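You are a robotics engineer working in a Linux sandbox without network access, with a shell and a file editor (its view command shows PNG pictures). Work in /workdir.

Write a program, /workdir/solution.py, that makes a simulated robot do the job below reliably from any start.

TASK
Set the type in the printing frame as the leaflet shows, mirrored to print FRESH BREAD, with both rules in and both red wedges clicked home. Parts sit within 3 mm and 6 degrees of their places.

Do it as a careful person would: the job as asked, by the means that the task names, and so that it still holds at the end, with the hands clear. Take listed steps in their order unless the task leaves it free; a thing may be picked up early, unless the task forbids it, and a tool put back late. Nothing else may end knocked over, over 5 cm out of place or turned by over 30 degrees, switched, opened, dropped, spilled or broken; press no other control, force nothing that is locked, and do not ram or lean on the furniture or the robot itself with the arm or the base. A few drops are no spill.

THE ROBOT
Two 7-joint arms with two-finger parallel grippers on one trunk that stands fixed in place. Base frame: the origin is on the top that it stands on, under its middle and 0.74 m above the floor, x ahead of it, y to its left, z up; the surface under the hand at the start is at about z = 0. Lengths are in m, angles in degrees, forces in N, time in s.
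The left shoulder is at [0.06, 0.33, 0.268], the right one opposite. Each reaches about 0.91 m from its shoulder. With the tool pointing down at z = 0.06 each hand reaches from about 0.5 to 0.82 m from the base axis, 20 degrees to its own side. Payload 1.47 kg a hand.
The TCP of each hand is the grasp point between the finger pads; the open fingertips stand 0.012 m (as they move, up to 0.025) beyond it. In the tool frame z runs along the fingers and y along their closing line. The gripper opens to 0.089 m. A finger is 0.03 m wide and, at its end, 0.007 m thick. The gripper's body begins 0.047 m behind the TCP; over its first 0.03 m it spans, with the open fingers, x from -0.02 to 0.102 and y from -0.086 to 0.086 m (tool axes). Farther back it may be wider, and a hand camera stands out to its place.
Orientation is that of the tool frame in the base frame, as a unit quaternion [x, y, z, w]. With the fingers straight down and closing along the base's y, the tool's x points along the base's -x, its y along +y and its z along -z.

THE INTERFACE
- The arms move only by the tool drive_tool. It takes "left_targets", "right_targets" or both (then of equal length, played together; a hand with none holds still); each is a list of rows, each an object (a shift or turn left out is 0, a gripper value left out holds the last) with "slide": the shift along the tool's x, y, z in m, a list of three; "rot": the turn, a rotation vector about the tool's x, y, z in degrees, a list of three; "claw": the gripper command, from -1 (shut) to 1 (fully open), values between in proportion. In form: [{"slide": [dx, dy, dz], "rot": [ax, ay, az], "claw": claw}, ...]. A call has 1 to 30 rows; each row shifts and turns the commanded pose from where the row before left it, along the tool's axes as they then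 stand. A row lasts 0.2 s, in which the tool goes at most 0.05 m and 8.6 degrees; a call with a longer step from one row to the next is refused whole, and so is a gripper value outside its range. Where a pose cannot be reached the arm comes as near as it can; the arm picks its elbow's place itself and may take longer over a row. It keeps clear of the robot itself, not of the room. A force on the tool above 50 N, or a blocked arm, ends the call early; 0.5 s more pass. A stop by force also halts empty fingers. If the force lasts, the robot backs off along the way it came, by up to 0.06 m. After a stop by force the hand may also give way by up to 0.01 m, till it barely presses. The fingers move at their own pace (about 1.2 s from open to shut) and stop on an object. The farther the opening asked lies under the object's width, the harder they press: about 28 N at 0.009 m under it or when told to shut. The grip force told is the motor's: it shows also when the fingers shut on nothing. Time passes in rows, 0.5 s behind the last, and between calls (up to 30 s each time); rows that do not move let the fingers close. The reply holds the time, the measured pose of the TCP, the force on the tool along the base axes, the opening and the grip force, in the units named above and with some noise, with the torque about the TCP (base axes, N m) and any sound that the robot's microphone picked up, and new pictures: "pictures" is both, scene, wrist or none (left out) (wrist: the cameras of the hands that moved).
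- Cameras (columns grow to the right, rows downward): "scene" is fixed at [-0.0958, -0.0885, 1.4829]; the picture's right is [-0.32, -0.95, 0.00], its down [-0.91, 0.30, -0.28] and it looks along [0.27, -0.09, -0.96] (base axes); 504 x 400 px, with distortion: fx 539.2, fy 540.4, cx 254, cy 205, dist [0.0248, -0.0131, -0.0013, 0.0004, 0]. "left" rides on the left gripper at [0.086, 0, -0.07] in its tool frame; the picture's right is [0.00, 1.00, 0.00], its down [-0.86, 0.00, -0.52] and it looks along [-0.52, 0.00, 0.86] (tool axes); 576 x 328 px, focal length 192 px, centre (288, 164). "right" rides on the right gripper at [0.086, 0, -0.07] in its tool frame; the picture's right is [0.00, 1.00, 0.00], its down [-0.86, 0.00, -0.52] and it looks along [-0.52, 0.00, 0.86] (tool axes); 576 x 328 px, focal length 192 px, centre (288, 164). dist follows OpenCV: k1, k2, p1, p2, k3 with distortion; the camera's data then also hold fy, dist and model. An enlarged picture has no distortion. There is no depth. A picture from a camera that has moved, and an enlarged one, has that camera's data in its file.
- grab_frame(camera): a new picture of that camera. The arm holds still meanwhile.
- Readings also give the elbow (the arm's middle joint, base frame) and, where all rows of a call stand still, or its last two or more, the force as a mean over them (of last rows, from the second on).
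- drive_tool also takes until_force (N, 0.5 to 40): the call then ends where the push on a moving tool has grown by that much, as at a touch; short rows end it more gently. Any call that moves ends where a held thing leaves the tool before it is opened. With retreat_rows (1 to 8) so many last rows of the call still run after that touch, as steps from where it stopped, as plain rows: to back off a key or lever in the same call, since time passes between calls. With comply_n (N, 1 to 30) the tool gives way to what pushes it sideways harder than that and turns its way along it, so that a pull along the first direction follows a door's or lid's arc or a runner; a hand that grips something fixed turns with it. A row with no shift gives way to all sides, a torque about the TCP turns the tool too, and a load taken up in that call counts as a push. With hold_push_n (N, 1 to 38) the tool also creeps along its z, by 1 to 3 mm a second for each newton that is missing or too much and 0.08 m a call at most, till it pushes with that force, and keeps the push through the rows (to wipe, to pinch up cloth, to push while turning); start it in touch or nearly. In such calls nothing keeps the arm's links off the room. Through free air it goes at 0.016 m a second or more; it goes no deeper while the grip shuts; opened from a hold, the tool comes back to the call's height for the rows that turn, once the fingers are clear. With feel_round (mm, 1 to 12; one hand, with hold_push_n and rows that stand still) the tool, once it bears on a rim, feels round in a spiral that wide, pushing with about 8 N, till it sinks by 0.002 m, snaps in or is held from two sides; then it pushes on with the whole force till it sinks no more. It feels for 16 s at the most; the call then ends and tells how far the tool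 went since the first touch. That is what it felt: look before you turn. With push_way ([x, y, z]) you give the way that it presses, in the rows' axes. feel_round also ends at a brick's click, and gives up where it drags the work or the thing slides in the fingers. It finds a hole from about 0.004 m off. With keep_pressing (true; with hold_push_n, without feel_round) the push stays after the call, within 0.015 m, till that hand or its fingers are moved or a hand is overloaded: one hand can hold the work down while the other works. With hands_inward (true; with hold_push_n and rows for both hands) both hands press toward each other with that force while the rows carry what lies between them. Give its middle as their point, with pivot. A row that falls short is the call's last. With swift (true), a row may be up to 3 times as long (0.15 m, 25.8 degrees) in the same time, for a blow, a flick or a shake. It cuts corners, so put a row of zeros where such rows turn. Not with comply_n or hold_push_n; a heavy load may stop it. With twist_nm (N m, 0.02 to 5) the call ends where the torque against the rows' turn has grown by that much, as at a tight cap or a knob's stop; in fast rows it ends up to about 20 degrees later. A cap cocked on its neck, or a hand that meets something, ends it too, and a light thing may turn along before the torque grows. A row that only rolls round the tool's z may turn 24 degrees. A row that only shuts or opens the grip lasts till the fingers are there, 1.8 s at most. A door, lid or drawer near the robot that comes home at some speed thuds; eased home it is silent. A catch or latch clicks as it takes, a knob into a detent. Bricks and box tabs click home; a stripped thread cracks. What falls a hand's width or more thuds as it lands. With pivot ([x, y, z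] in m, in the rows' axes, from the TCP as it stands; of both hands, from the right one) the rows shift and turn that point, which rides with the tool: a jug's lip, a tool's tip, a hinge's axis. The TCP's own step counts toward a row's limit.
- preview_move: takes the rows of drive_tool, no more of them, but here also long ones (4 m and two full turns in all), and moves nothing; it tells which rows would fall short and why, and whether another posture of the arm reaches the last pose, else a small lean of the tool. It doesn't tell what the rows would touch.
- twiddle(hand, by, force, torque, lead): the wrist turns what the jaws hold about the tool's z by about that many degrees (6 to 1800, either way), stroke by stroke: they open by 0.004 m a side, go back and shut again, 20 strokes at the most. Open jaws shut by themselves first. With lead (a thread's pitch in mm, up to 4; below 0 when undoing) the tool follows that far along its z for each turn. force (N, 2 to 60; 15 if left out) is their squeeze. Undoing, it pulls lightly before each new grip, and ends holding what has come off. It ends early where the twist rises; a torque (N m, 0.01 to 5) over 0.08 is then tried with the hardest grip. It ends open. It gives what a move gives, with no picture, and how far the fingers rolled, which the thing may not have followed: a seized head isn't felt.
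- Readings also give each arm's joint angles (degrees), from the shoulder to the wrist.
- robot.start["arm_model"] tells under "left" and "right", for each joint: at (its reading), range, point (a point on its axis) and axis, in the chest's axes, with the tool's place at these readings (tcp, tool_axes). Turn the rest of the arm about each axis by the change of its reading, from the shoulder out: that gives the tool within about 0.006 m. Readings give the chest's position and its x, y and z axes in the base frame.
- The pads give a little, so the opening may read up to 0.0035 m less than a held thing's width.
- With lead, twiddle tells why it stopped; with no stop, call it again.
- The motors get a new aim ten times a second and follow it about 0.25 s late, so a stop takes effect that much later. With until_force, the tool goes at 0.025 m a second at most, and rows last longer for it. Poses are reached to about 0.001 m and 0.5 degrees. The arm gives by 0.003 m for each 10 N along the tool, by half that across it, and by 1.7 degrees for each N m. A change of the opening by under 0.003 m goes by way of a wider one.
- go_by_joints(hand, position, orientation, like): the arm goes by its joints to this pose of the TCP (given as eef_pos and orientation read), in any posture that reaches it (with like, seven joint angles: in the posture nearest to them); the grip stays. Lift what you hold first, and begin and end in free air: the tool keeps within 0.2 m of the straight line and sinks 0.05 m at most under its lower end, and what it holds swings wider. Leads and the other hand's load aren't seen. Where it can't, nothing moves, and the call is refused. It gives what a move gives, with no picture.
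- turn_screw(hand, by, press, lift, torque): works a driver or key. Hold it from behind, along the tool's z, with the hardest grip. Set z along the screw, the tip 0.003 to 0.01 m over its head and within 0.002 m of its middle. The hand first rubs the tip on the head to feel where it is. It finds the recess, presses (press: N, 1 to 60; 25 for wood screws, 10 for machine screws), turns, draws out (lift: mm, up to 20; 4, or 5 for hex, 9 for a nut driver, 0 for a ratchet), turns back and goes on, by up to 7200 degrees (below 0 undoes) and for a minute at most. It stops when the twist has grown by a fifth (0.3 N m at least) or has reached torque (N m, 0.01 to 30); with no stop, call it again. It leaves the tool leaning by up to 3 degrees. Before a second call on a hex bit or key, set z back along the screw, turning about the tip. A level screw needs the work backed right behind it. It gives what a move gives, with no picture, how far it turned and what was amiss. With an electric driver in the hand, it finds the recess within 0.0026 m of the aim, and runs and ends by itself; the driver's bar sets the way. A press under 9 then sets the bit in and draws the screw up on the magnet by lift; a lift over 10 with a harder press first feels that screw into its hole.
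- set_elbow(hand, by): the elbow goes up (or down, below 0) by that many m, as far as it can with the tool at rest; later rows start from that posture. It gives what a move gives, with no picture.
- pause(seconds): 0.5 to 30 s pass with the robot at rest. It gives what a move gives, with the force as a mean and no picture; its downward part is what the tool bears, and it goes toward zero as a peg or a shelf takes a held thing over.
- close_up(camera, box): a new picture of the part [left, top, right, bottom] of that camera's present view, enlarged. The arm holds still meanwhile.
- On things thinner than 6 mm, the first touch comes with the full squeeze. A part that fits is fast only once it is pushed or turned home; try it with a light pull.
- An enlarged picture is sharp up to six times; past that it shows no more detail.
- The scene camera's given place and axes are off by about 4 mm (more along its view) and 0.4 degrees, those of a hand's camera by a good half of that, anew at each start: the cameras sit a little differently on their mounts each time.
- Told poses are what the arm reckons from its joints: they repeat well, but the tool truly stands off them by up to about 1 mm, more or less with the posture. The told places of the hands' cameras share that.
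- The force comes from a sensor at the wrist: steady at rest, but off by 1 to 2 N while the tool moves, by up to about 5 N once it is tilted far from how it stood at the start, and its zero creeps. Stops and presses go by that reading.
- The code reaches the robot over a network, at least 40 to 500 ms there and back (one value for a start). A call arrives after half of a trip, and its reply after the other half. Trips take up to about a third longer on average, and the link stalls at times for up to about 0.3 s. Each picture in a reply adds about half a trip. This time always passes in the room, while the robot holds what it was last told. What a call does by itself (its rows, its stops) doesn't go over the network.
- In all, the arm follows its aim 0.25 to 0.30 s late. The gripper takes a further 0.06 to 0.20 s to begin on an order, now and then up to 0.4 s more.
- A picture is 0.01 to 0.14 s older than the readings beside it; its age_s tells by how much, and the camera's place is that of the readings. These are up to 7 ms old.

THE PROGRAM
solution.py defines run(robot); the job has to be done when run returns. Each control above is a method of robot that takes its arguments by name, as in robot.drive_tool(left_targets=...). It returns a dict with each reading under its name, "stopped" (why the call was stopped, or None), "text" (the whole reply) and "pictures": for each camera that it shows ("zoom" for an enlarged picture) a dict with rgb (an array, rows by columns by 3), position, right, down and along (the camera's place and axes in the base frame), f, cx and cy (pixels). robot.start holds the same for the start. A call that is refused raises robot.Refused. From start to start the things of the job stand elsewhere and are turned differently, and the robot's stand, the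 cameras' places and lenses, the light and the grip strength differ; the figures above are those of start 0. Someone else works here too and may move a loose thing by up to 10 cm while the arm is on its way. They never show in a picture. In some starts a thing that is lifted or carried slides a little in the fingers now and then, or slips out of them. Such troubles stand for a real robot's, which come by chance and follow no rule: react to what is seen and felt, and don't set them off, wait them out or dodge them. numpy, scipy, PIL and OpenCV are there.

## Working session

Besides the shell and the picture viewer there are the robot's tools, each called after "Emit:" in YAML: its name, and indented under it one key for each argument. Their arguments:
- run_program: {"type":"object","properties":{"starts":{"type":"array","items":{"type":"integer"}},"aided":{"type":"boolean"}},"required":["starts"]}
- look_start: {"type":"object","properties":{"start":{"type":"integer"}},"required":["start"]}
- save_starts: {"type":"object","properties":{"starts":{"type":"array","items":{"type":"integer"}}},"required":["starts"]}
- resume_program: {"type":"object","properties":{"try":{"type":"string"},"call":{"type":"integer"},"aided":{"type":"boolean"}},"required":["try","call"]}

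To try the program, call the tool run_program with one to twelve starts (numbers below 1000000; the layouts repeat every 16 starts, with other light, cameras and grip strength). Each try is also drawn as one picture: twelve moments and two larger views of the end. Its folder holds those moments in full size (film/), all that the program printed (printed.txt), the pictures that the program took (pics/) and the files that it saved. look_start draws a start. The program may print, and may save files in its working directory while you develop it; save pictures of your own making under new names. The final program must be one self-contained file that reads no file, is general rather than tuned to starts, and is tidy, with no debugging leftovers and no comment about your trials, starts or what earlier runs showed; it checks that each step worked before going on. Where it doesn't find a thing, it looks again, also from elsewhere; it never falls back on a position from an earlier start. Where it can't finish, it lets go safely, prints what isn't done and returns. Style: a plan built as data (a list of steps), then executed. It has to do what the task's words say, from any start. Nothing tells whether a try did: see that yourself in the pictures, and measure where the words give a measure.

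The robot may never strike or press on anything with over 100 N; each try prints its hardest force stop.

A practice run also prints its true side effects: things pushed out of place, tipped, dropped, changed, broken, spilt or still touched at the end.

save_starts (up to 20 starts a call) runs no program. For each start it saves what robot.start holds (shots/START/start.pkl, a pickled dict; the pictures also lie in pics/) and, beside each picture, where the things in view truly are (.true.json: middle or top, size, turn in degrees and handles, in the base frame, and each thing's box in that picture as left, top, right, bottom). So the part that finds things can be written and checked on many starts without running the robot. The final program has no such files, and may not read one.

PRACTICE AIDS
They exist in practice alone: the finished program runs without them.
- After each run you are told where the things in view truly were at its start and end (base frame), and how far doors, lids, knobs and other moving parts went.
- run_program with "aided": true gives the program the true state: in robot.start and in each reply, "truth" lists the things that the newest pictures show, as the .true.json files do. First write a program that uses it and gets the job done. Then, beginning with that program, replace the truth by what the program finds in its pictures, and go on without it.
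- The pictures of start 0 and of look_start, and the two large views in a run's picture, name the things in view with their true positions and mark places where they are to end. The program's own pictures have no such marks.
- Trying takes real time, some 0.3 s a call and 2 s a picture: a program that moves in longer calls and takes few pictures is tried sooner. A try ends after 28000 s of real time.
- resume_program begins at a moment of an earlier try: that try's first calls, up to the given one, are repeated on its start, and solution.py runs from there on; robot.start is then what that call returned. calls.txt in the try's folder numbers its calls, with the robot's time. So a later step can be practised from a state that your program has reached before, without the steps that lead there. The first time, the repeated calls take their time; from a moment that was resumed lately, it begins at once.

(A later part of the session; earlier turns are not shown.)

```bash
cd /workdir/dev; cat p0_head.py p1*.py p2*.py
```

```text
"""Sets FRESH BREAD in the printing frame, as the leaflet shows.

Poses are 4 x 4 matrices in the base frame; lengths are in m and angles in degrees. A part's own
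frame stands at the middle of its foot, with x along the row (to the right) and y up the letter.
"""
from contextlib import suppress
from dataclasses import dataclass, replace
from functools import lru_cache, partial
from itertools import islice, product
from typing import Callable

import cv2
import numpy as np
from scipy.optimize import least_squares
from scipy.spatial.transform import Rotation

# ---------------------------------------------------------------- the things of the job

# Width, depth and height of each body; the ink of letters and rules stands RELIEF above it.
LETTER_WIDTHS = {'F': 0.0264, 'R': 0.0317, 'E': 0.0286, 'S': 0.0297, 'H': 0.0297, 'B': 0.0307,
                 'A': 0.0332, 'D': 0.0308, 'K': 0.0322, 'O': 0.0335, 'P': 0.0288}
SIZES = {letter: (width, 0.036, 0.019) for letter, width in LETTER_WIDTHS.items()}
SIZES.update(rule=(0.1602, 0.012, 0.019), wedge=(0.0199, 0.0357, 0.0207))
RELIEF = 0.0034
STRIPE = (0.1557, 0.004)            # the ink of a rule
WEDGE_FOOT = (0.014, 0.0087)        # width of the wedge's foot and height of its taper
BEVEL = 0.0004

FRAME_SIZE = (0.2166, 0.1844, 0.019)
FRAME_FLOOR = 0.008
FRAME_BEVEL = (0.0007, 0.0016)      # how far it shows on the top and down a wall
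FRAME_MARK = (-0.0201, 0.0201, -0.0892, -0.081)     # left, right, near, far
POCKETS = {
    'far rule': (-0.0753, 0.0874, 0.063, 0.0769),
    'far row': (-0.0870, 0.0835, 0.0081, 0.0466),
    'near row': (-0.0915, 0.0880, -0.0466, -0.0081),
    'near rule': (-0.0753, 0.0874, -0.0769, -0.063),
}
END_GAP, LETTER_GAP = 0.001, 0.0004   # the play at a row's right end and between its letters
LEAFLET = (0.42, 0.30, 22.0)        # width, height along the sheet, lean
TABLE_EDGE = 0.46                   # how far the table goes on behind the frame's middle; a wall stands there

# Mirrored letter faces as seen from above, in 0.1 mm. Each loop has the ink on its left.
GLYPHS = {
    'F': '-108,146 -108,99 47,99 47,8 -103,8 -103,-39 47,-39 47,-146 108,-146 108,146',
    'R': '-135,-146 -66,-146 2,-35 74,-35 74,-146 135,-146 135,146 -36,145 -67,138 -99,118 '
         '-109,104 -119,79 -120,52 -116,30 -107,12 -94,-4 -77,-16 -56,-23 | -55,75 -45,88 -28,96 '
         '-5,99 74,99 74,12 -13,13 -38,19 -49,27 -57,42 -59,57',
    'E': '119,-146 119,146 -111,146 -111,99 58,99 58,25 -98,25 -98,-22 58,-22 58,-99 -119,-99 '
         '-119,-146',
    'S': '-100,-119 -76,-134 -55,-141 -16,-146 24,-145 47,-142 76,-132 91,-122 110,-103 124,-68 '
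         '66,-59 60,-74 48,-89 29,-98 4,-102 -18,-101 -42,-97 -57,-87 -65,-73 -63,-50 -48,-35 '
         '-25,-26 59,-5 81,6 97,22 108,46 110,76 103,101 94,115 82,126 46,141 23,145 -16,146 '
         '-67,137 -82,130 -100,114 -108,101 -116,75 -59,67 -52,83 -41,95 -24,102 -2,104 22,102 '
         '39,96 49,85 53,70 48,54 33,41 -70,13 -91,4 -108,-11 -121,-36 -123,-71 -116,-97',
    'H': '-125,-146 -64,-146 -64,-21 64,-21 64,-146 125,-146 125,146 64,146 64,30 -64,30 -64,146 '
         '-125,146',
    'B': '-107,-119 -74,-138 -42,-145 130,-146 130,146 -29,145 -70,136 -98,117 -106,105 -111,90 '
         '-113,67 -110,50 -102,35 -91,23 -76,14 -57,8 -81,2 -101,-7 -116,-19 -125,-36 -130,-56 '
         '-128,-82 -122,-98 | -48,49 -51,65 -49,78 -44,88 -32,96 -7,101 69,101 69,28 -19,30 '
         '-36,35 | -65,-40 -54,-27 -35,-20 69,-17 69,-101 -19,-101 -47,-95 -58,-87 -66,-73 '
         '-68,-58',
    'A': '-143,-146 -82,-146 -56,-72 56,-72 82,-146 143,-146 36,146 -36,146 | 0,101 42,-25 '
         '-42,-25',
    'D': '-90,109 -108,88 -120,64 -128,35 -131,2 -124,-50 -113,-77 -97,-100 -78,-119 -62,-129 '
         '-18,-144 12,-146 131,-146 131,146 -10,144 -55,132 | -23,89 15,99 69,99 69,-99 8,-99 '
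         '-10,-95 -33,-84 -56,-57 -67,-20 -68,14 -65,34 -50,68 -38,80',
    'K': '-138,-146 -65,-146 40,-12 76,-40 76,-146 138,-146 138,146 76,146 76,14 -56,146 '
         '-127,146 -2,23',
    'O': '-144,1 -134,-59 -105,-107 -84,-124 -59,-136 1,-146 60,-137 85,-124 106,-107 134,-60 '
         '144,1 134,62 122,87 106,108 85,125 60,137 0,146 -60,137 -85,125 -106,108 -134,62 | '
         '-71,59 -42,89 -9,99 36,93 62,74 78,43 83,-10 75,-50 56,-79 27,-96 -9,-99 -42,-89 '
         '-61,-73 -78,-42 -83,-11 -80,33',
    'P': '-92,122 -113,93 -120,65 -117,27 -100,-7 -77,-28 -44,-40 59,-43 59,-146 121,-146 '
         '121,146 -36,145 -67,137 | -51,81 -37,92 -17,98 59,99 59,4 -12,4 -41,13 -53,27 -58,42 '
         '-58,64',
}

# ---------------------------------------------------------------- geometry


def wrap(angle):
    return (angle + 180) % 360 - 180


def unit(v):
    v = np.asarray(v, float)
    return v / np.maximum(np.linalg.norm(v, axis=-1, keepdims=True), 1e-12)


def pose_of(position=(0, 0, 0), yaw=0.0, pitch=0.0, roll=0.0):
    pose = np.eye(4)
    pose[:3, :3] = Rotation.from_euler('ZYX', [yaw, pitch, roll], degrees=True).as_matrix()
    pose[:3, 3] = position
    return pose


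def nudge(step):
    """The pose for three shifts and a rotation vector in radians."""
    pose = np.eye(4)
    pose[:3, :3] = Rotation.from_rotvec(step[3:6]).as_matrix()
    pose[:3, 3] = step[:3]
    return pose


def offset_of(pose):
    """The inverse of nudge."""
    return np.r_[pose[:3, 3], Rotation.from_matrix(pose[:3, :3]).as_rotvec()]


def inverse(pose):
    return np.linalg.inv(pose)


def carry(pose, points):
    return np.asarray(points, float) @ pose[:3, :3].T + pose[:3, 3]


def shifted(pose, shift):
    """The pose moved along the base axes."""
    return pose_of(shift) @ pose


def yaw_of(pose):
    return np.degrees(np.arctan2(-pose[0, 1], pose[1, 1]))


def tilt_of(pose):
    return np.degrees(np.arccos(np.clip(pose[2, 2], -1, 1)))


def distance(a, b):
    """Level distance between two poses or points."""
    a, b = (np.asarray(p)[:2, 3] if np.ndim(p) == 2 else np.asarray(p)[:2] for p in (a, b))
    return float(np.linalg.norm(a - b))


def box(pose, low, high):
    """A box as a pose at its middle and half its sizes."""
    low, high = np.asarray(low, float), np.asarray(high, float)
    middle = pose.copy()
    middle[:3, 3] = carry(pose, (low + high) / 2)
    return middle, np.abs(high - low) / 2


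def corners(a_box):
    return carry(a_box[0], np.array(list(product((-1, 1), repeat=3))) * a_box[1])


def hidden(eye, points, boxes, margin=0.0):
    """Which points lie behind any of the boxes, seen from the eye."""
    result = np.zeros(len(points), bool)
    for middle, half in boxes:
        start = (eye - middle[:3, 3]) @ middle[:3, :3]
        way = (points - eye) @ middle[:3, :3] + 1e-12
        a, b = (-half - margin - start) / way, (half + margin - start) / way
        enter, leave = np.minimum(a, b).max(1), np.maximum(a, b).min(1)
        result |= (enter < leave) & (enter < 1) & (leave > 0)
    return result


def clearance(boxes, others):
    """The least gap between two sets of boxes, along separating axes; below 0 where they meet."""
    if not boxes or not others:
        return 1.0
    (a, ha), (b, hb) = (map(np.array, zip(*group)) for group in (boxes, others))
    ua, ub = np.broadcast_arrays(a[:, None, :3, :3].swapaxes(2, 3), b[None, :, :3, :3].swapaxes(2, 3))
    crossed = np.cross(ua[:, :, :, None], ub[:, :, None]).reshape(len(a), len(b), 9, 3)
    axes = unit(np.concatenate([ua, ub, crossed + 1e-9], 2))
    apart = np.abs(np.einsum('ijkx,ijx->ijk', axes, a[:, None, :3, 3] - b[None, :, :3, 3]))
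    reach_a = (np.abs(axes @ ua.swapaxes(2, 3)) * ha[:, None, None]).sum(3)
    reach_b = (np.abs(axes @ ub.swapaxes(2, 3)) * hb[None, :, None]).sum(3)
    return float((apart - reach_a - reach_b).max(2).min())


def rectangle(left, right, near, far):
    return np.array([[left, near], [right, near], [right, far], [left, far]])


def centred(width, depth):
    return rectangle(-width / 2, width / 2, -depth / 2, depth / 2)


def along_loops(loops, z, spacing, least=1):
    """Points along level closed loops, the loops' direction there and the normal to their right."""
    points, ways = [], []
    for loop in loops:
        for a, b in zip(loop, np.roll(loop, -1, 0)):
            count = max(least, int(np.linalg.norm(b - a) / spacing))
            for t in (np.arange(count) + 1) / (count + 1):
                points.append(np.r_[a + t * (b - a), z])
                ways.append(np.r_[unit(b - a), 0])
    ways = np.array(ways)
    return np.array(points), ways, np.cross(ways, [0, 0, 1])


def fingertip(opening):
    """How far the fingertips stand beyond the TCP."""
    return float(np.interp(opening, [0, 0.011, 0.022, 0.036, 0.047, 0.058, 0.089],
                           [0.0242, 0.025, 0.025, 0.0244, 0.0232, 0.0212, 0.012]))


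def finger_boxes(tool, opening):
    tip, inner = fingertip(opening), opening / 2
    sections = [(0.012, inner, inner + 0.007, tip - 0.004, tip),
                (0.015, inner, inner + 0.007, tip - 0.017, tip - 0.004),
                (0.015, inner, inner + 0.012, tip - 0.036, tip - 0.017),
                (0.016, inner, inner + 0.026, tip - 0.052, tip - 0.036),
                (0.020, 0.02, inner + 0.042, -0.085, tip - 0.052)]
    return [box(tool, (-x, side * y0, z0), (x, side * y1, z1))
            for x, y0, y1, z0, z1 in sections for side in (-1, 1)]


def palm_box(tool):
    return box(tool, (-0.04, -0.055, -0.25), (0.04, 0.055, -0.066))


def gripper_boxes(tool, opening):
    camera = box(tool, (0.04, -0.026, -0.12), (0.104, 0.026, -0.05))
    return finger_boxes(tool, opening) + [palm_box(tool), camera]


def part_box(kind, pose):
    width, depth, height = SIZES[kind]
    top = height + (0 if kind == 'wedge' else RELIEF)
    return box(pose, (-width / 2, -depth / 2, 0), (width / 2, depth / 2, top))


FACES = {'foot': pose_of(), 'left side': pose_of(pitch=-90), 'right side': pose_of(pitch=90),
         'near end': pose_of(roll=90), 'far end': pose_of(roll=-90), 'top': pose_of(pitch=180)}


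def face_of(pose):
    """The face that a part lies on."""
    return max(FACES, key=lambda face: FACES[face][2, :3] @ pose[2, :3])


def better_faces(kind, face):
    """The faces a quarter turn nearer to upright. A rule, too long to hold by its ends, has to stand on one."""
    if face == 'top' or (kind == 'rule' and face.endswith('end')):
        return ['left side', 'right side'] + ([] if kind == 'rule' else ['near end', 'far end'])
    return [] if face == 'foot' else ['foot']


@lru_cache(None)
def laid(kind, face):
    """A part lying on one of its faces at the origin: its pose, and its sizes along the base axes."""
    tips = corners(part_box(kind, FACES[face]))
    low, high = tips.min(0), tips.max(0)
    return shifted(FACES[face], (*-(low + high)[:2] / 2, -low[2])), high - low


def footing(kind, pose):
    """The pose of the patch of ground that a part lies on."""
    return pose @ inverse(laid(kind, face_of(pose))[0])


def levelled(kind, pose):
    """The pose of a part, without a tilt too small to be told from none."""
    ground = footing(kind, pose)
    return pose if tilt_of(ground) > 3.5 else pose_of(ground[:3, 3], yaw_of(ground)) @ inverse(ground) @ pose


def frame_box(frame):
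    width, depth, height = FRAME_SIZE
    return box(frame, (-width / 2, -depth / 2, 0), (width / 2, depth / 2, height))


def leaflet_box(foot):
    width, height, lean = LEAFLET
    return box(foot @ pose_of(roll=-lean), (-width / 2 - 0.015, -0.005, 0), (width / 2 + 0.015, 0.14, height))
```

```bash
cd /workdir/dev; cat p3_vision.py
```

```text
# ---------------------------------------------------------------- pictures


class View:
    """A picture with its camera, and the boxes that stand between the camera and the table."""

    def __init__(self, picture, mount=np.eye(4), screens=()):
        self.rgb = np.asarray(picture['rgb'], np.float32)
        self.told = np.eye(4)
        axes = np.column_stack([picture[name] for name in ('right', 'down', 'along')])
        self.told[:3, :3] = Rotation.from_matrix(axes).as_matrix()
        self.told[:3, 3] = picture['position']
        self.camera = self.told @ mount
        self.f = picture['f']
        self.centre = np.array([picture['cx'], picture['cy']]) - 0.5
        self.screens = list(screens)

    @property
    def eye(self):
        return self.camera[:3, 3]

    def project(self, points, camera=None):
        camera = self.camera if camera is None else camera
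        local = (np.asarray(points, float) - camera[:3, 3]) @ camera[:3, :3]
        return self.centre + self.f * local[..., :2] / np.maximum(local[..., 2:], 1e-3)

    def sees(self, points, others=(), margin=0.001):
        points = np.atleast_2d(points)
        pixels = self.project(points)
        inside = ((pixels > 2) & (pixels < np.array(self.rgb.shape[1::-1]) - 3)).all(1)
        return inside & ~hidden(self.eye, points, self.screens + list(others), margin)

    def pixel_size(self, point):
        return float(np.linalg.norm(point - self.eye)) / self.f

    def sample(self, image, pixels):
        pixels = pixels.astype(np.float32)
        return cv2.remap(image, pixels[..., 0], pixels[..., 1], cv2.INTER_LINEAR,
                         borderMode=cv2.BORDER_REPLICATE)

    def flatten(self, pose, half, step, image=None):
        """The colours on the xy plane of a pose (rows along its y), and the points they stand for."""
        image = self.rgb if image is None else image
        xs, ys = (np.arange(-round(h / step), round(h / step) + 1) * step for h in half)
        points = carry(pose, np.stack(np.broadcast_arrays(xs[None], ys[:, None], 0.0), -1))
        blur = max(0.3, 0.4 * step / self.pixel_size(pose[:3, 3]))
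        return self.sample(cv2.GaussianBlur(image, (0, 0), blur), self.project(points)), points


def warmth(rgb):
    return (rgb[..., 0] - rgb[..., 2]) / (rgb[..., 0] + rgb[..., 2] + 30)


def redness(rgb):
    red, green, blue = np.moveaxis(np.log(rgb + 10), -1, 0)
    return red - green - np.maximum(green - blue, 0)


def woodness(rgb):
    red, green, blue = np.moveaxis(np.log(rgb + 10), -1, 0)
    return 2 * green - red - blue


def yellowness(rgb):
    red, green, blue = np.moveaxis(np.log(rgb + 10), -1, 0)
    return green - blue - 2 * np.abs(red - green)


# ---------------------------------------------------------------- fitting outlines


@dataclass
class Edges:
    """Points on a model's edges. A mix of the colours falls across each, going `outward`."""
    points: np.ndarray
    ways: np.ndarray
    outward: np.ndarray
    mix: np.ndarray

    def __getitem__(self, keep):
        return Edges(self.points[keep], self.ways[keep], self.outward[keep], self.mix[keep])

    def __add__(self, other):
        return Edges(*(np.vstack([a, b]) for a, b in zip(vars(self).values(), vars(other).values())))


def edges_of(points, ways, outward, mix):
    return Edges(points, ways, outward, np.tile(np.array(mix, float), (len(points), 1)))


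WOOD_MIX, RED_MIX, GREY_MIX, YELLOW_MIX = (1, 0, -0.9), (0.7, -1.4, 0.7), (0.33, 0.34, 0.33), (0.2, 0.2, -0.3)


@lru_cache(None)
def ink_loops(kind):
    if kind == 'rule':
        return [centred(*STRIPE)]
    return [np.array([pair.split(',') for pair in loop.split()], float) * 1e-4
            for loop in GLYPHS[kind].split('|')]


@lru_cache(None)
def ink_map(kind):
    image = np.zeros((240, 900), np.uint8)
    cv2.fillPoly(image, [np.round((loop / 2e-4 + [450, 120]) * 16).astype(np.int32)
                         for loop in ink_loops(kind)], 1, shift=4)
    return image


def inked(kind, points):
    columns = np.clip(np.round(points[..., 0] / 2e-4 + 450).astype(int), 0, 899)
    rows = np.clip(np.round(points[..., 1] / 2e-4 + 120).astype(int), 0, 239)
    return ink_map(kind)[rows, columns] > 0


def at_height(eye, points, z):
    """Where the rays from the eye through the points cross the height z."""
    return eye + (points - eye) * ((z - eye[2]) / (points[..., 2:] - eye[2]))


def behind_ink(kind, eye, points):
    """Whether the rays from the eye through these points meet the raised ink."""
    return np.any([inked(kind, at_height(eye, points, SIZES[kind][2] + z)) for z in np.linspace(0, RELIEF, 3)], 0)


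def shows_wood(kind, eye, points):
    """Whether the rays from the eye through these points end on the bare top of the body."""
    width, depth, height = SIZES[kind]
    on_top = (np.abs(at_height(eye, points, height)[..., :2]) < [width / 2, depth / 2]).all(-1)
    return on_top & ~behind_ink(kind, eye, points)


def silhouette(tips, eye, mix):
    """The outline of the convex body with these corners, as seen from the eye."""
    middle = tips.mean(0)
    ahead = unit(middle - eye)
    across = unit(np.cross(ahead, [0.3, 0.5, 0.1]))
    flat = (tips - eye) @ np.array([across, np.cross(ahead, across)]).T / ((tips - eye) @ ahead)[:, None]
    hull = tips[cv2.convexHull(flat.astype(np.float32), returnPoints=False)[:, 0]]
    points, ways = [], []
    for a, b in zip(hull, np.roll(hull, -1, 0)):
        count = min(40, int(np.linalg.norm(np.cross(b - a, ahead)) / 0.0015))
        points += [a + (b - a) * (i + 1) / (count + 1) for i in range(count)]
        ways += [unit(b - a)] * count
    points, ways = np.array(points), np.array(ways)
    outward = unit(np.cross(ways, points - eye))
    outward *= np.sign(((points - middle) * outward).sum(1))[:, None]
    return edges_of(points, ways, outward, mix)


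@lru_cache(None)
def body_corners(kind):
    width, depth, height = SIZES[kind]
    if kind == 'wedge':
        section = [(WEDGE_FOOT[0], 0), (width, WEDGE_FOOT[1]), (width, height - BEVEL), (width - 2 * BEVEL, height)]
    else:
        section = [(width, 0), (width, height)]
    return np.array([[sx * w / 2, sy * depth / 2, z] for w, z in section for sx in (-1, 1) for sy in (-1, 1)])


@lru_cache(None)
def ink_outline(kind):
    spacing, least = (0.003, 6) if kind == 'rule' else (0.0018, 1)
    return along_loops(ink_loops(kind), SIZES[kind][2], spacing, least)


def type_edges(kind, eye):
    """The border of the wood of a letter or rule, as seen from the eye."""
    points, ways, normals = ink_outline(kind)
    turned_away = ((eye - points) * normals).sum(1) < 0
    ink = edges_of(points + np.outer(turned_away, [0, 0, RELIEF]), ways, -normals, WOOD_MIX)
    body = silhouette(body_corners(kind), eye, WOOD_MIX)
    return (ink[shows_wood(kind, eye, ink.points - 0.0004 * ink.outward)
                & shows_wood(kind, eye, ink.points - 0.001 * ink.outward)]
            + body[~behind_ink(kind, eye, body.points) & ~behind_ink(kind, eye, body.points - 0.0007 * body.outward)])


def wedge_edges(kind, eye):
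    return silhouette(body_corners(kind), eye, RED_MIX)


@lru_cache(None)
def frame_outlines():
    width, depth, top = FRAME_SIZE
    pockets = [rectangle(*pocket)[::-1] for pocket in POCKETS.values()]
    return (edges_of(*along_loops(pockets, top, 0.003), GREY_MIX),
            edges_of(*along_loops([centred(width, depth)[::-1]], top - FRAME_BEVEL[1], 0.003), GREY_MIX),
            edges_of(*along_loops([rectangle(*FRAME_MARK)], top, 0.002), YELLOW_MIX))


def frame_edges(_, eye):
    """The rims of the pockets, the outer rim where the table shows beyond it, and the yellow mark."""
    rims, outer, mark = frame_outlines()
    rim_slope, outer_slope = (((eye - e.points) * e.outward).sum(1) / (eye[2] - FRAME_SIZE[2]) for e in (rims, outer))
    tops, walls = rims[rim_slope < 0.08], rims[rim_slope > 0.2]
    tops.points -= FRAME_BEVEL[0] * tops.outward
    walls.points[:, 2] -= FRAME_BEVEL[1]
    return tops + walls + outer[(outer_slope > 0.1) & (outer_slope < 1.3)] + mark


def visible_edges(view, kind, pose, others=()):
    model = {'wedge': wedge_edges, 'frame': frame_edges}.get(kind, type_edges)
    edges = model(kind, carry(inverse(pose), view.eye))
    return edges[view.sees(carry(pose, edges.points), others, 0.002 if kind == 'frame' else -0.0005)]


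def trace(view, edges, pose, reach):
    """Looks across each edge for its step: the pixels found, their normals and the steps' heights."""
    pixels = view.project(carry(pose, edges.points))
    ways = unit(view.project(carry(pose, edges.points + 1e-4 * edges.ways)) - pixels)
    beyond = view.project(carry(pose, edges.points + 1e-4 * edges.outward)) - pixels
    normals = ways[:, ::-1] * [1, -1]
    normals *= np.sign((normals * beyond).sum(1) + 1e-12)[:, None]
    size = view.pixel_size(pose[:3, 3])
    span = max(2.0, reach / size)
    across = np.arange(-np.ceil(span) - 2, np.ceil(span) + 2.1, 0.5)
    lengthwise = np.linspace(-1, 1, 5) * max(1.0, 0.0006 / size)
    grid = (pixels[:, None, None] + across[:, None, None] * normals[:, None, None]
            + lengthwise[:, None] * ways[:, None, None])
    colours = view.sample(view.rgb, grid.reshape(len(pixels), -1, 2)).reshape(*grid.shape[:3], 3).mean(2)
    profiles = cv2.GaussianBlur((colours * edges.mix[:, None]).sum(2), (7, 1), 1.0)
    falls, across = profiles[:, :-4] - profiles[:, 4:], across[2:-2]
    peaks = (falls[:, 1:-1] >= falls[:, :-2]) & (falls[:, 1:-1] >= falls[:, 2:])
    best = 1 + (peaks * falls[:, 1:-1] * np.exp(-0.5 * (across[1:-1] / span) ** 2)).argmax(1)
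    low, top, high = (falls[np.arange(len(best)), best + i] for i in (-1, 0, 1))
    fine = np.clip(0.5 * (high - low) / np.maximum(2 * top - low - high, 1e-6), -1, 1)
    return pixels + (across[best] + 0.5 * fine)[:, None] * normals, normals, top


def fit(view, kind, guess, freedom, reaches=(0.003, 0.002, 0.001, 0.0007), others=(), start=np.eye(4)):
    """Moves a model from its guess until its edges lie on the picture's.

    freedom tells how far the guess may be off: three shifts and three turns along its own axes.
    Returns the pose, and the share of its edges that the picture bears out, in their weaker direction.
    """
    spread = np.r_[freedom[:3], np.radians(freedom[3:]), 0.0001]
    state, support = np.r_[offset_of(start), 0.0], 0.0      # the last entry is how far edges seem to bleed
    for reach in reaches:
        pose = guess @ nudge(state)
        edges = visible_edges(view, kind, pose, others)
        if len(edges.points) < 16:
            return pose, 0.0
        found, normals, heights = trace(view, edges, pose, reach)
        size = view.pixel_size(pose[:3, 3])
        trust = np.clip(heights / max(8, 0.4 * np.median(heights)), 0, 1)

        def misses(s):
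            pixels = view.project(carry(guess @ nudge(s), edges.points))
            return ((pixels - found) * normals).sum(1) * size + s[6]

        for _ in range(4):
            miss = misses(state)
            slopes = np.column_stack([(misses(state + d) - miss) / 1e-6 for d in np.eye(7) * 1e-6])
            weights = trust / (1 + (miss / max(0.3 * reach, 0.4 * size)) ** 2) / max(0.0003, size) ** 2
            normal = slopes.T @ (slopes * weights[:, None]) + np.diag(spread ** -2)
            state = state - np.linalg.solve(normal, slopes.T @ (weights * miss) + state / spread ** 2)
        borne_out = (np.abs(misses(state)) < max(0.0005, 0.8 * size)) & (trust > 0.375)
        runs, upright = np.abs(edges.ways).argmax(1), np.abs(pose[2, :3]).argmax()
        support = min(borne_out[runs == axis].sum() / max(8, (runs == axis).sum()) for axis in {0, 1, 2} - {upright})
    return guess @ nudge(state), float(support)


def best_fit(view, kind, guess, freedom, shifts, pitches=(0,), **options):
    """Fits a part from starts that are shifted along its row and rocked, until one is convincing."""
    middle, best = pose_of((0, 0, 0.015)), (guess, -1.0)
    for pitch, x in product(pitches, shifts):
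        start = middle @ pose_of((x, 0, 0), pitch=pitch) @ inverse(middle)
        pose, support = fit(view, kind, guess, freedom, start=start, **options)
        if support > best[1] + 0.1:
            best = (pose, support)
        if best[1] > 0.88:
            break
    return best


def likeness(view, kind, pose):
    """How well the colours on top of a letter or rule agree with its ink, from -1 to 1."""
    width, depth, height = SIZES[kind]
    rgb, points = view.flatten(pose @ pose_of((0, 0, height)), (width / 2 - 0.001, depth / 2 - 0.001), 0.0005)
    seen = view.sees(points.reshape(-1, 3), margin=-0.0005)
    wood = shows_wood(kind, carry(inverse(pose), view.eye), carry(inverse(pose), points))
    wood = cv2.GaussianBlur(wood.astype(np.float32), (0, 0), 1.0).ravel()[seen]
    if seen.mean() < 0.6 or wood.std() < 0.05:
        return 0.0
    return float(np.nan_to_num(np.corrcoef(wood, (rgb[..., 0] - 0.7 * rgb[..., 2]).ravel()[seen])[0, 1]))


# ---------------------------------------------------------------- finding things

RESTING = (0.01, 0.01, 0.004, 4, 4, 10)
SHIFTS = (0, -0.004, 0.004, -0.008, 0.008, -0.012, 0.012)


@lru_cache(None)
def templates(step):
    """Small top views of every letter and of a stretch of rule, all the way round."""
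    side = int(0.05 / step) | 1
    ticks = (np.arange(4 * side) - (4 * side - 1) / 2) * step / 4
    plane = np.stack(np.broadcast_arrays(ticks[None], ticks[:, None], 0.0), -1)
    names, masks, shades = [], [], []
    for kind in [*GLYPHS, 'rule']:
        half = np.minimum(np.array(SIZES[kind][:2]) / 2, 0.024)
        for yaw in np.arange(0, 180, step * 2500) if kind == 'rule' else np.arange(0, 360, step * 5000):
            points = carry(pose_of(yaw=-yaw), plane)
            mask, wood = (cv2.resize(layer.astype(np.float32), (side, side), interpolation=cv2.INTER_AREA)
                          for layer in ((np.abs(points[..., :2]) < half).all(-1), ~inked(kind, points)))
            shade = wood - np.average(wood, weights=mask)
            names.append((kind, yaw))
            masks.append(mask.ravel() / mask.sum())
            shades.append((mask * shade).ravel() / np.sqrt(mask.sum() * (mask * shade ** 2).sum()))
    return side, names, np.array(masks).T, np.array(shades).T


def correlate(rgb, wanted, step):
    """How well each template fits at each wanted pixel of a top view."""
    side, _, masks, shades = templates(step)
    padded = np.pad(warmth(rgb), side // 2, mode='edge')
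    patches = np.lib.stride_tricks.sliding_window_view(padded, (side, side))[wanted].reshape(-1, side * side)
    return patches @ shades / np.sqrt(np.maximum(patches ** 2 @ masks - (patches @ masks) ** 2, 0) + 0.03 ** 2)


def match_type(view, spot, reach=0.015):
    """The likeliest letters or rule near a spot, as (score, kind, pose), best first."""
    step = 0.0015
    rgb, points = view.flatten(pose_of(spot + [0, 0, 0.0215]), (reach + 0.026,) * 2, step)
    wanted = np.linalg.norm(points[..., :2] - spot[:2], axis=-1) < reach
    scores = correlate(rgb, wanted, step)
    best = {}
    for index in np.argsort(-scores.max(0))[:60]:
        kind, yaw = templates(step)[1][index]
        x, y, _ = points[wanted][scores[:, index].argmax()]
        best.setdefault(kind, (float(scores[:, index].max()), kind, pose_of((x, y, spot[2]), yaw)))
    return list(best.values())


def read_letter(view, matches):
    """Fits the best matches both ways up; returns the best (likeness, kind, pose, support)."""
    readings = []
    for score, kind, guess in matches[:3]:
        if kind != 'rule' and score > max(0.4, matches[0][0] - 0.15):
            for flip in (0, 180) if kind in 'SH' else (0,):
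                pose, support = fit(view, kind, guess @ pose_of(yaw=flip), RESTING)
                readings.append((likeness(view, kind, pose), kind, pose, support))
    return max(readings, key=lambda reading: reading[0], default=(0.0, None, None, 0.0))


def blobs(mask, points, least, step):
    """The level rectangles round the patches of a mask, as (middle, length, width, yaw), largest first."""
    count, labels, stats, _ = cv2.connectedComponentsWithStats(mask.astype(np.uint8))
    result = []
    for label in 1 + np.argsort(-stats[1:, cv2.CC_STAT_AREA]):
        if stats[label, cv2.CC_STAT_AREA] * step ** 2 >= least:
            middle, (a, b), yaw = cv2.minAreaRect(points[labels == label][:, :2].astype(np.float32) * 1000)
            result.append((np.array(middle) / 1000, max(a, b) / 1000, min(a, b) / 1000, yaw + 90 * (b > a)))
    return result


def top_view(view, middle, half, step, z):
    """The picture laid flat at a height: colours, their places, and which of them are in sight."""
    rgb, points = view.flatten(pose_of((middle[0], middle[1], z)), half, step)
    return rgb, points, view.sees(points.reshape(-1, 3), margin=0.002).reshape(points.shape[:2])


def spots_in(view, middle, half):
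    """Places that look like a wedge ('wedge') or like a letter or rule ('type'), the clearest first."""
    step = 0.0025
    rgb, points, seen = top_view(view, middle, np.add(half, 0.03), step, 0.0235)
    warm = warmth(rgb)
    busy = cv2.blur(np.abs(warm - cv2.blur(warm, (5, 5))), (7, 7)) > 0.01
    wanted = busy & (cv2.erode(seen.astype(np.uint8), np.ones((11, 11), np.uint8), borderValue=0) > 0)
    scores = np.zeros(wanted.shape, np.float32)
    scores[wanted] = correlate(rgb, wanted, step).max(1, initial=0)
    peaks = (scores >= cv2.dilate(scores, np.ones((15, 15), np.uint8))) & (scores > 0.55)
    return ([('wedge', np.r_[blob[0], 0.0235]) for blob in blobs((redness(rgb) > 0.36) & seen, points, 4e-4, step)]
            + [('type', point) for point in points[peaks][np.argsort(-scores[peaks])]])


def read_rule(view, stretch):
    """Follows a stretch of rule to both its ends; returns (likeness, pose, support)."""
    length, width, height = SIZES['rule']
    step = 0.001
    rgb, points = view.flatten(stretch @ pose_of((0, 0, height + 0.002)), (length + 0.01, 0.025), step)
    seen = view.sees(points.reshape(-1, 3)).reshape(points.shape[:2])
    shade = rgb[..., 0] - 0.7 * rgb[..., 2]
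    best = (-np.inf, stretch)
    for yaw in np.arange(-5, 5.1, 1.0):
        turn = cv2.getRotationMatrix2D((shade.shape[1] // 2, shade.shape[0] // 2), yaw, 1)
        image, known = (cv2.warpAffine(a, turn, shade.shape[::-1]) for a in (shade, seen.astype(np.float32)))
        sides = np.roll(image, 4, 0), np.roll(image, -4, 0)
        stripe = np.clip(np.maximum(*sides) * 0.3 + np.minimum(*sides) * 0.7 - image, -10, 25) * known
        sums = cv2.blur(stripe, (int(STRIPE[0] / step), 1), borderType=cv2.BORDER_CONSTANT)
        row, column = np.unravel_index(sums[18:-18].argmax(), sums[18:-18].shape)
        if sums[row + 18, column] > best[0]:
            shift = (np.array([column, row + 18]) - np.array(shade.shape[::-1]) // 2) * step
            best = (sums[row + 18, column], stretch @ pose_of(yaw=yaw) @ pose_of((*shift, 0)))
    pose, support = best_fit(view, 'rule', best[1], (0.01, 0.01, 0.004, 2, 3, 5), SHIFTS)
    return likeness(view, 'rule', pose), pose, support


def marks_in(view):
    """Yellow patches of about the size of the frame's mark."""
    step = 0.001
    rgb, points, seen = top_view(view, view.eye, (0.4, 0.4), step, FRAME_SIZE[2])
    return [(middle, yaw) for middle, length, width, yaw in blobs((yellowness(rgb) > 0.4) & seen, points, 1.2e-4, step)
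            if 0.03 < length < 0.052 and width < 0.018]


def read_frame(view, middle, yaw):
    """The frame that a yellow mark belongs to, as (pose, support)."""
    behind = pose_of((0, -np.mean(FRAME_MARK[2:]), 0))
    fits = [fit(view, 'frame', pose_of((*middle, 0), yaw + turn) @ behind, (0.01, 0.01, 0.003, 0.3, 0.3, 5),
                (0.006, 0.005, 0.003, 0.002, 0.001)) for turn in (-3, 3, 177, 183)]
    return max(fits, key=lambda result: result[1])


def read_leaflet(view, frame):
    """The middle of the leaflet's foot, where pale paper meets the table behind the frame."""
    step, best = 0.002, (-np.inf, None)
    for yaw in np.arange(-12, 12.1, 1.5):
        area = frame @ pose_of((0, 0.26, 0), yaw)
        rgb, points = view.flatten(area, (0.36, 0.12), step)
        seen = view.sees(points.reshape(-1, 3)).reshape(points.shape[:2])
        pale = np.log(rgb[..., 0] + 10) - 2 * np.maximum(warmth(rgb) - 0.2, 0)
        rise = np.clip(pale[4:] - pale[:-4], -0.25, 0.25) - 0.1
        sums = cv2.blur(rise * (seen[4:] & seen[:-4]), (int(LEAFLET[0] / step), 3), borderType=cv2.BORDER_CONSTANT)
        row, column = np.unravel_index(sums.argmax(), sums.shape)
        if sums[row, column] > best[0]:
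            best = (float(sums[row, column]), pose_of((*points[row + 2, column, :2], 0), yaw_of(area)))
    return best


# ---------------------------------------------------------------- wedges, and parts that have fallen over


def contrast(view, middle, half, step):
    """A top view with wood as 1, ink and red as -1 and the background as 0; its places, and which are in sight."""
    rgb, points, seen = top_view(view, middle, half, step, middle[2])
    level = np.median(woodness(rgb)[seen]) if seen.any() else 0.0
    shade = np.clip((woodness(view.rgb) - level) / 0.22, -1, 1).astype(np.float32)
    return view.flatten(pose_of(middle), half, step, shade)[0] * seen, points, seen


def lumps_in(view, middle, half, known):
    """Patches of bare wood outside the known boxes, which may be letters or rules that have fallen over."""
    step = 0.002
    shade, points, seen = contrast(view, np.r_[middle, 0.015], np.add(half, 0.03), step)
    covered = hidden(view.eye, at_height(view.eye, points.reshape(-1, 3), 0.0), known, 0.002).reshape(seen.shape)
    wood = ((cv2.blur(shade, (3, 3)) > 0.35) & ~covered).astype(np.uint8)
    solid = cv2.morphologyEx(wood, cv2.MORPH_OPEN, np.ones((7, 7), np.uint8))
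    return [('type', np.r_[blob[0], 0.015]) for blob in blobs(solid, points, 3e-4, step)]


def sketch(kind, pose, eye, middle, shape, step):
    """How a part would show in such a top view."""
    def outline(points):
        flat = (at_height(eye, carry(pose, points), middle[2]) - middle)[:, :2] / step
        return np.round((flat + (np.array(shape[::-1]) - 1) / 2) * 64).astype(np.int32) + 24

    height = SIZES[kind][2]
    layers = [([cv2.convexHull(outline(body_corners(kind)))], 0 if kind == 'wedge' else 200)]
    if kind != 'wedge':
        layers += [([outline(np.c_[loop, np.full(len(loop), height + z)]) for loop in ink_loops(kind)], 0)
                   for z in np.linspace(0.0005, RELIEF, 5)]
    image = np.full(np.multiply(shape, 4), 100, np.uint8)
    for loops, value in layers if carry(inverse(pose), eye)[2] > height else layers[::-1]:
        cv2.fillPoly(image, loops, value, shift=4)
    return cv2.resize(image, shape[::-1], interpolation=cv2.INTER_AREA).astype(np.float32) / 100 - 1


def surroundings(image, step):
    """Where a sketch shows something, and a margin about it."""
    return cv2.dilate((image != 0).astype(np.uint8), np.ones((int(0.012 / step) | 1,) * 2, np.uint8))


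def fit_sketch(views, kind, guess, height=0.004, rocking=1.0):
    """Moves a part from its guess until its sketches agree with the pictures; returns (likeness, pose)."""
    step, middle, targets = 0.0008, part_box(kind, guess)[0][:3, 3], []
    spread = np.r_[0.01, 0.01, height, np.radians([rocking, rocking, 30])]

    def pose_at(state):
        return pose_of(middle) @ nudge(state * spread) @ pose_of(-middle) @ guess

    def standard(image, mask):
        values = cv2.GaussianBlur(image, (0, 0), 1.2)[mask]
        return unit(values - values.mean())

    def misses(state):
        return np.concatenate([state / 22] + [
            standard(sketch(kind, pose_at(state), eye, middle, mask.shape, step), mask) - target
            for eye, mask, target in targets])

    for view in views:
        tips = at_height(view.eye, corners(part_box(kind, guess)), middle[2]) - middle
        shade, _, seen = contrast(view, middle, np.abs(tips[:, :2]).max(0) + 0.012, step)
        mask = (surroundings(sketch(kind, guess, view.eye, middle, shade.shape, step), step) > 0) & seen
        if mask.sum() > 400:
            targets.append((view.eye, mask, standard(shade, mask)))
    if not targets:
        return 0.0, guess
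    state = np.zeros(6)
    probes = np.diag(np.r_[0.0005, 0.0005, 0.001, np.radians([0.06 / max(SIZES[kind])] * 3)] / spread)
    for _ in range(7):
        slopes = np.column_stack([(misses(state + d) - misses(state - d)) / (2 * d.sum()) for d in probes])
        state = state - np.linalg.lstsq(slopes, misses(state), rcond=None)[0]
    return 1 - (misses(state) ** 2).sum() / (2 * len(targets)), pose_at(state)


def match_sketch(views, kind, spot, face):
    """The likeliest poses of a part that lies on some face near a spot of the ground, as (score, pose)."""
    lying, size = laid(kind, face)
    step, half, reach, turn = (0.002, 0.1, 0.07, 3) if kind == 'rule' else (0.0015, 0.043, 0.03, 10)
    middle, shape, matches = spot + [0, 0, size[2] / 2], (int(2 * half / step) | 1,) * 2, []
    shades = [contrast(view, middle, (half + reach,) * 2, step)[0] for view in views]
    for yaw in range(0, 360, turn):
        images = [sketch(kind, pose_of(spot, yaw) @ lying, view.eye, middle, shape, step) for view in views]
        scores = sum(np.nan_to_num(cv2.matchTemplate(shade, image, cv2.TM_CCOEFF, mask=surroundings(image, step)))
                     / np.linalg.norm(image) for shade, image in zip(shades, images))
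        _, score, _, place = cv2.minMaxLoc(scores)
        shift = (np.array(place) - (np.array(scores.shape) - 1) / 2) * step
        matches.append((score, yaw, pose_of(spot + np.r_[shift, 0], yaw) @ lying))
    return [(score, pose) for score, yaw, pose in matches
            if score == max(other for other, turned, _ in matches if abs(wrap(turned - yaw)) < 50)]


def read_wedge(view, spot):
    """An upright wedge near a spot of the ground, as (likeness, pose, support)."""
    _, guess = max(match_sketch([view], 'wedge', spot, 'foot'), key=lambda match: match[0])
    like, guess = fit_sketch([view], 'wedge', guess, height=0.002, rocking=0.3)
    return (like, *fit(view, 'wedge', guess, (0.004, 0.004, 0.002, 0.7, 0.7, 10)))


def read_fallen(views, kind, spot):
    """A part near a spot of the ground, on whichever face it lies and maybe leaning, as (likeness, pose)."""
    def merit(reading):
        """A wedge's faces are so alike that a close fit of its edges has to count as well."""
        like, pose = reading
        supports = (fit(view, kind, pose, (0.002, 0.002, 0.001, 1, 1, 2))[1] for view in views)
        return like + 0.04 * (kind == 'wedge' and sum(supports) > 0.88 * len(views))

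    faces = {'rule': ('foot', 'near end'), 'wedge': ('foot', 'left side', 'near end', 'top')}.get(kind, FACES)
    matches = sorted((match for face in faces for match in match_sketch(views, kind, spot, face)), key=lambda m: -m[0])
    flat = sorted((fit_sketch(views, kind, pose) for _, pose in matches[:12]), key=merit, reverse=True)
    leaning = max((fit_sketch(views, kind, pose, rocking=20) for _, pose in flat[:6]), key=merit)
    return leaning if merit(leaning) > merit(flat[0]) + 0.03 else flat[0]
```

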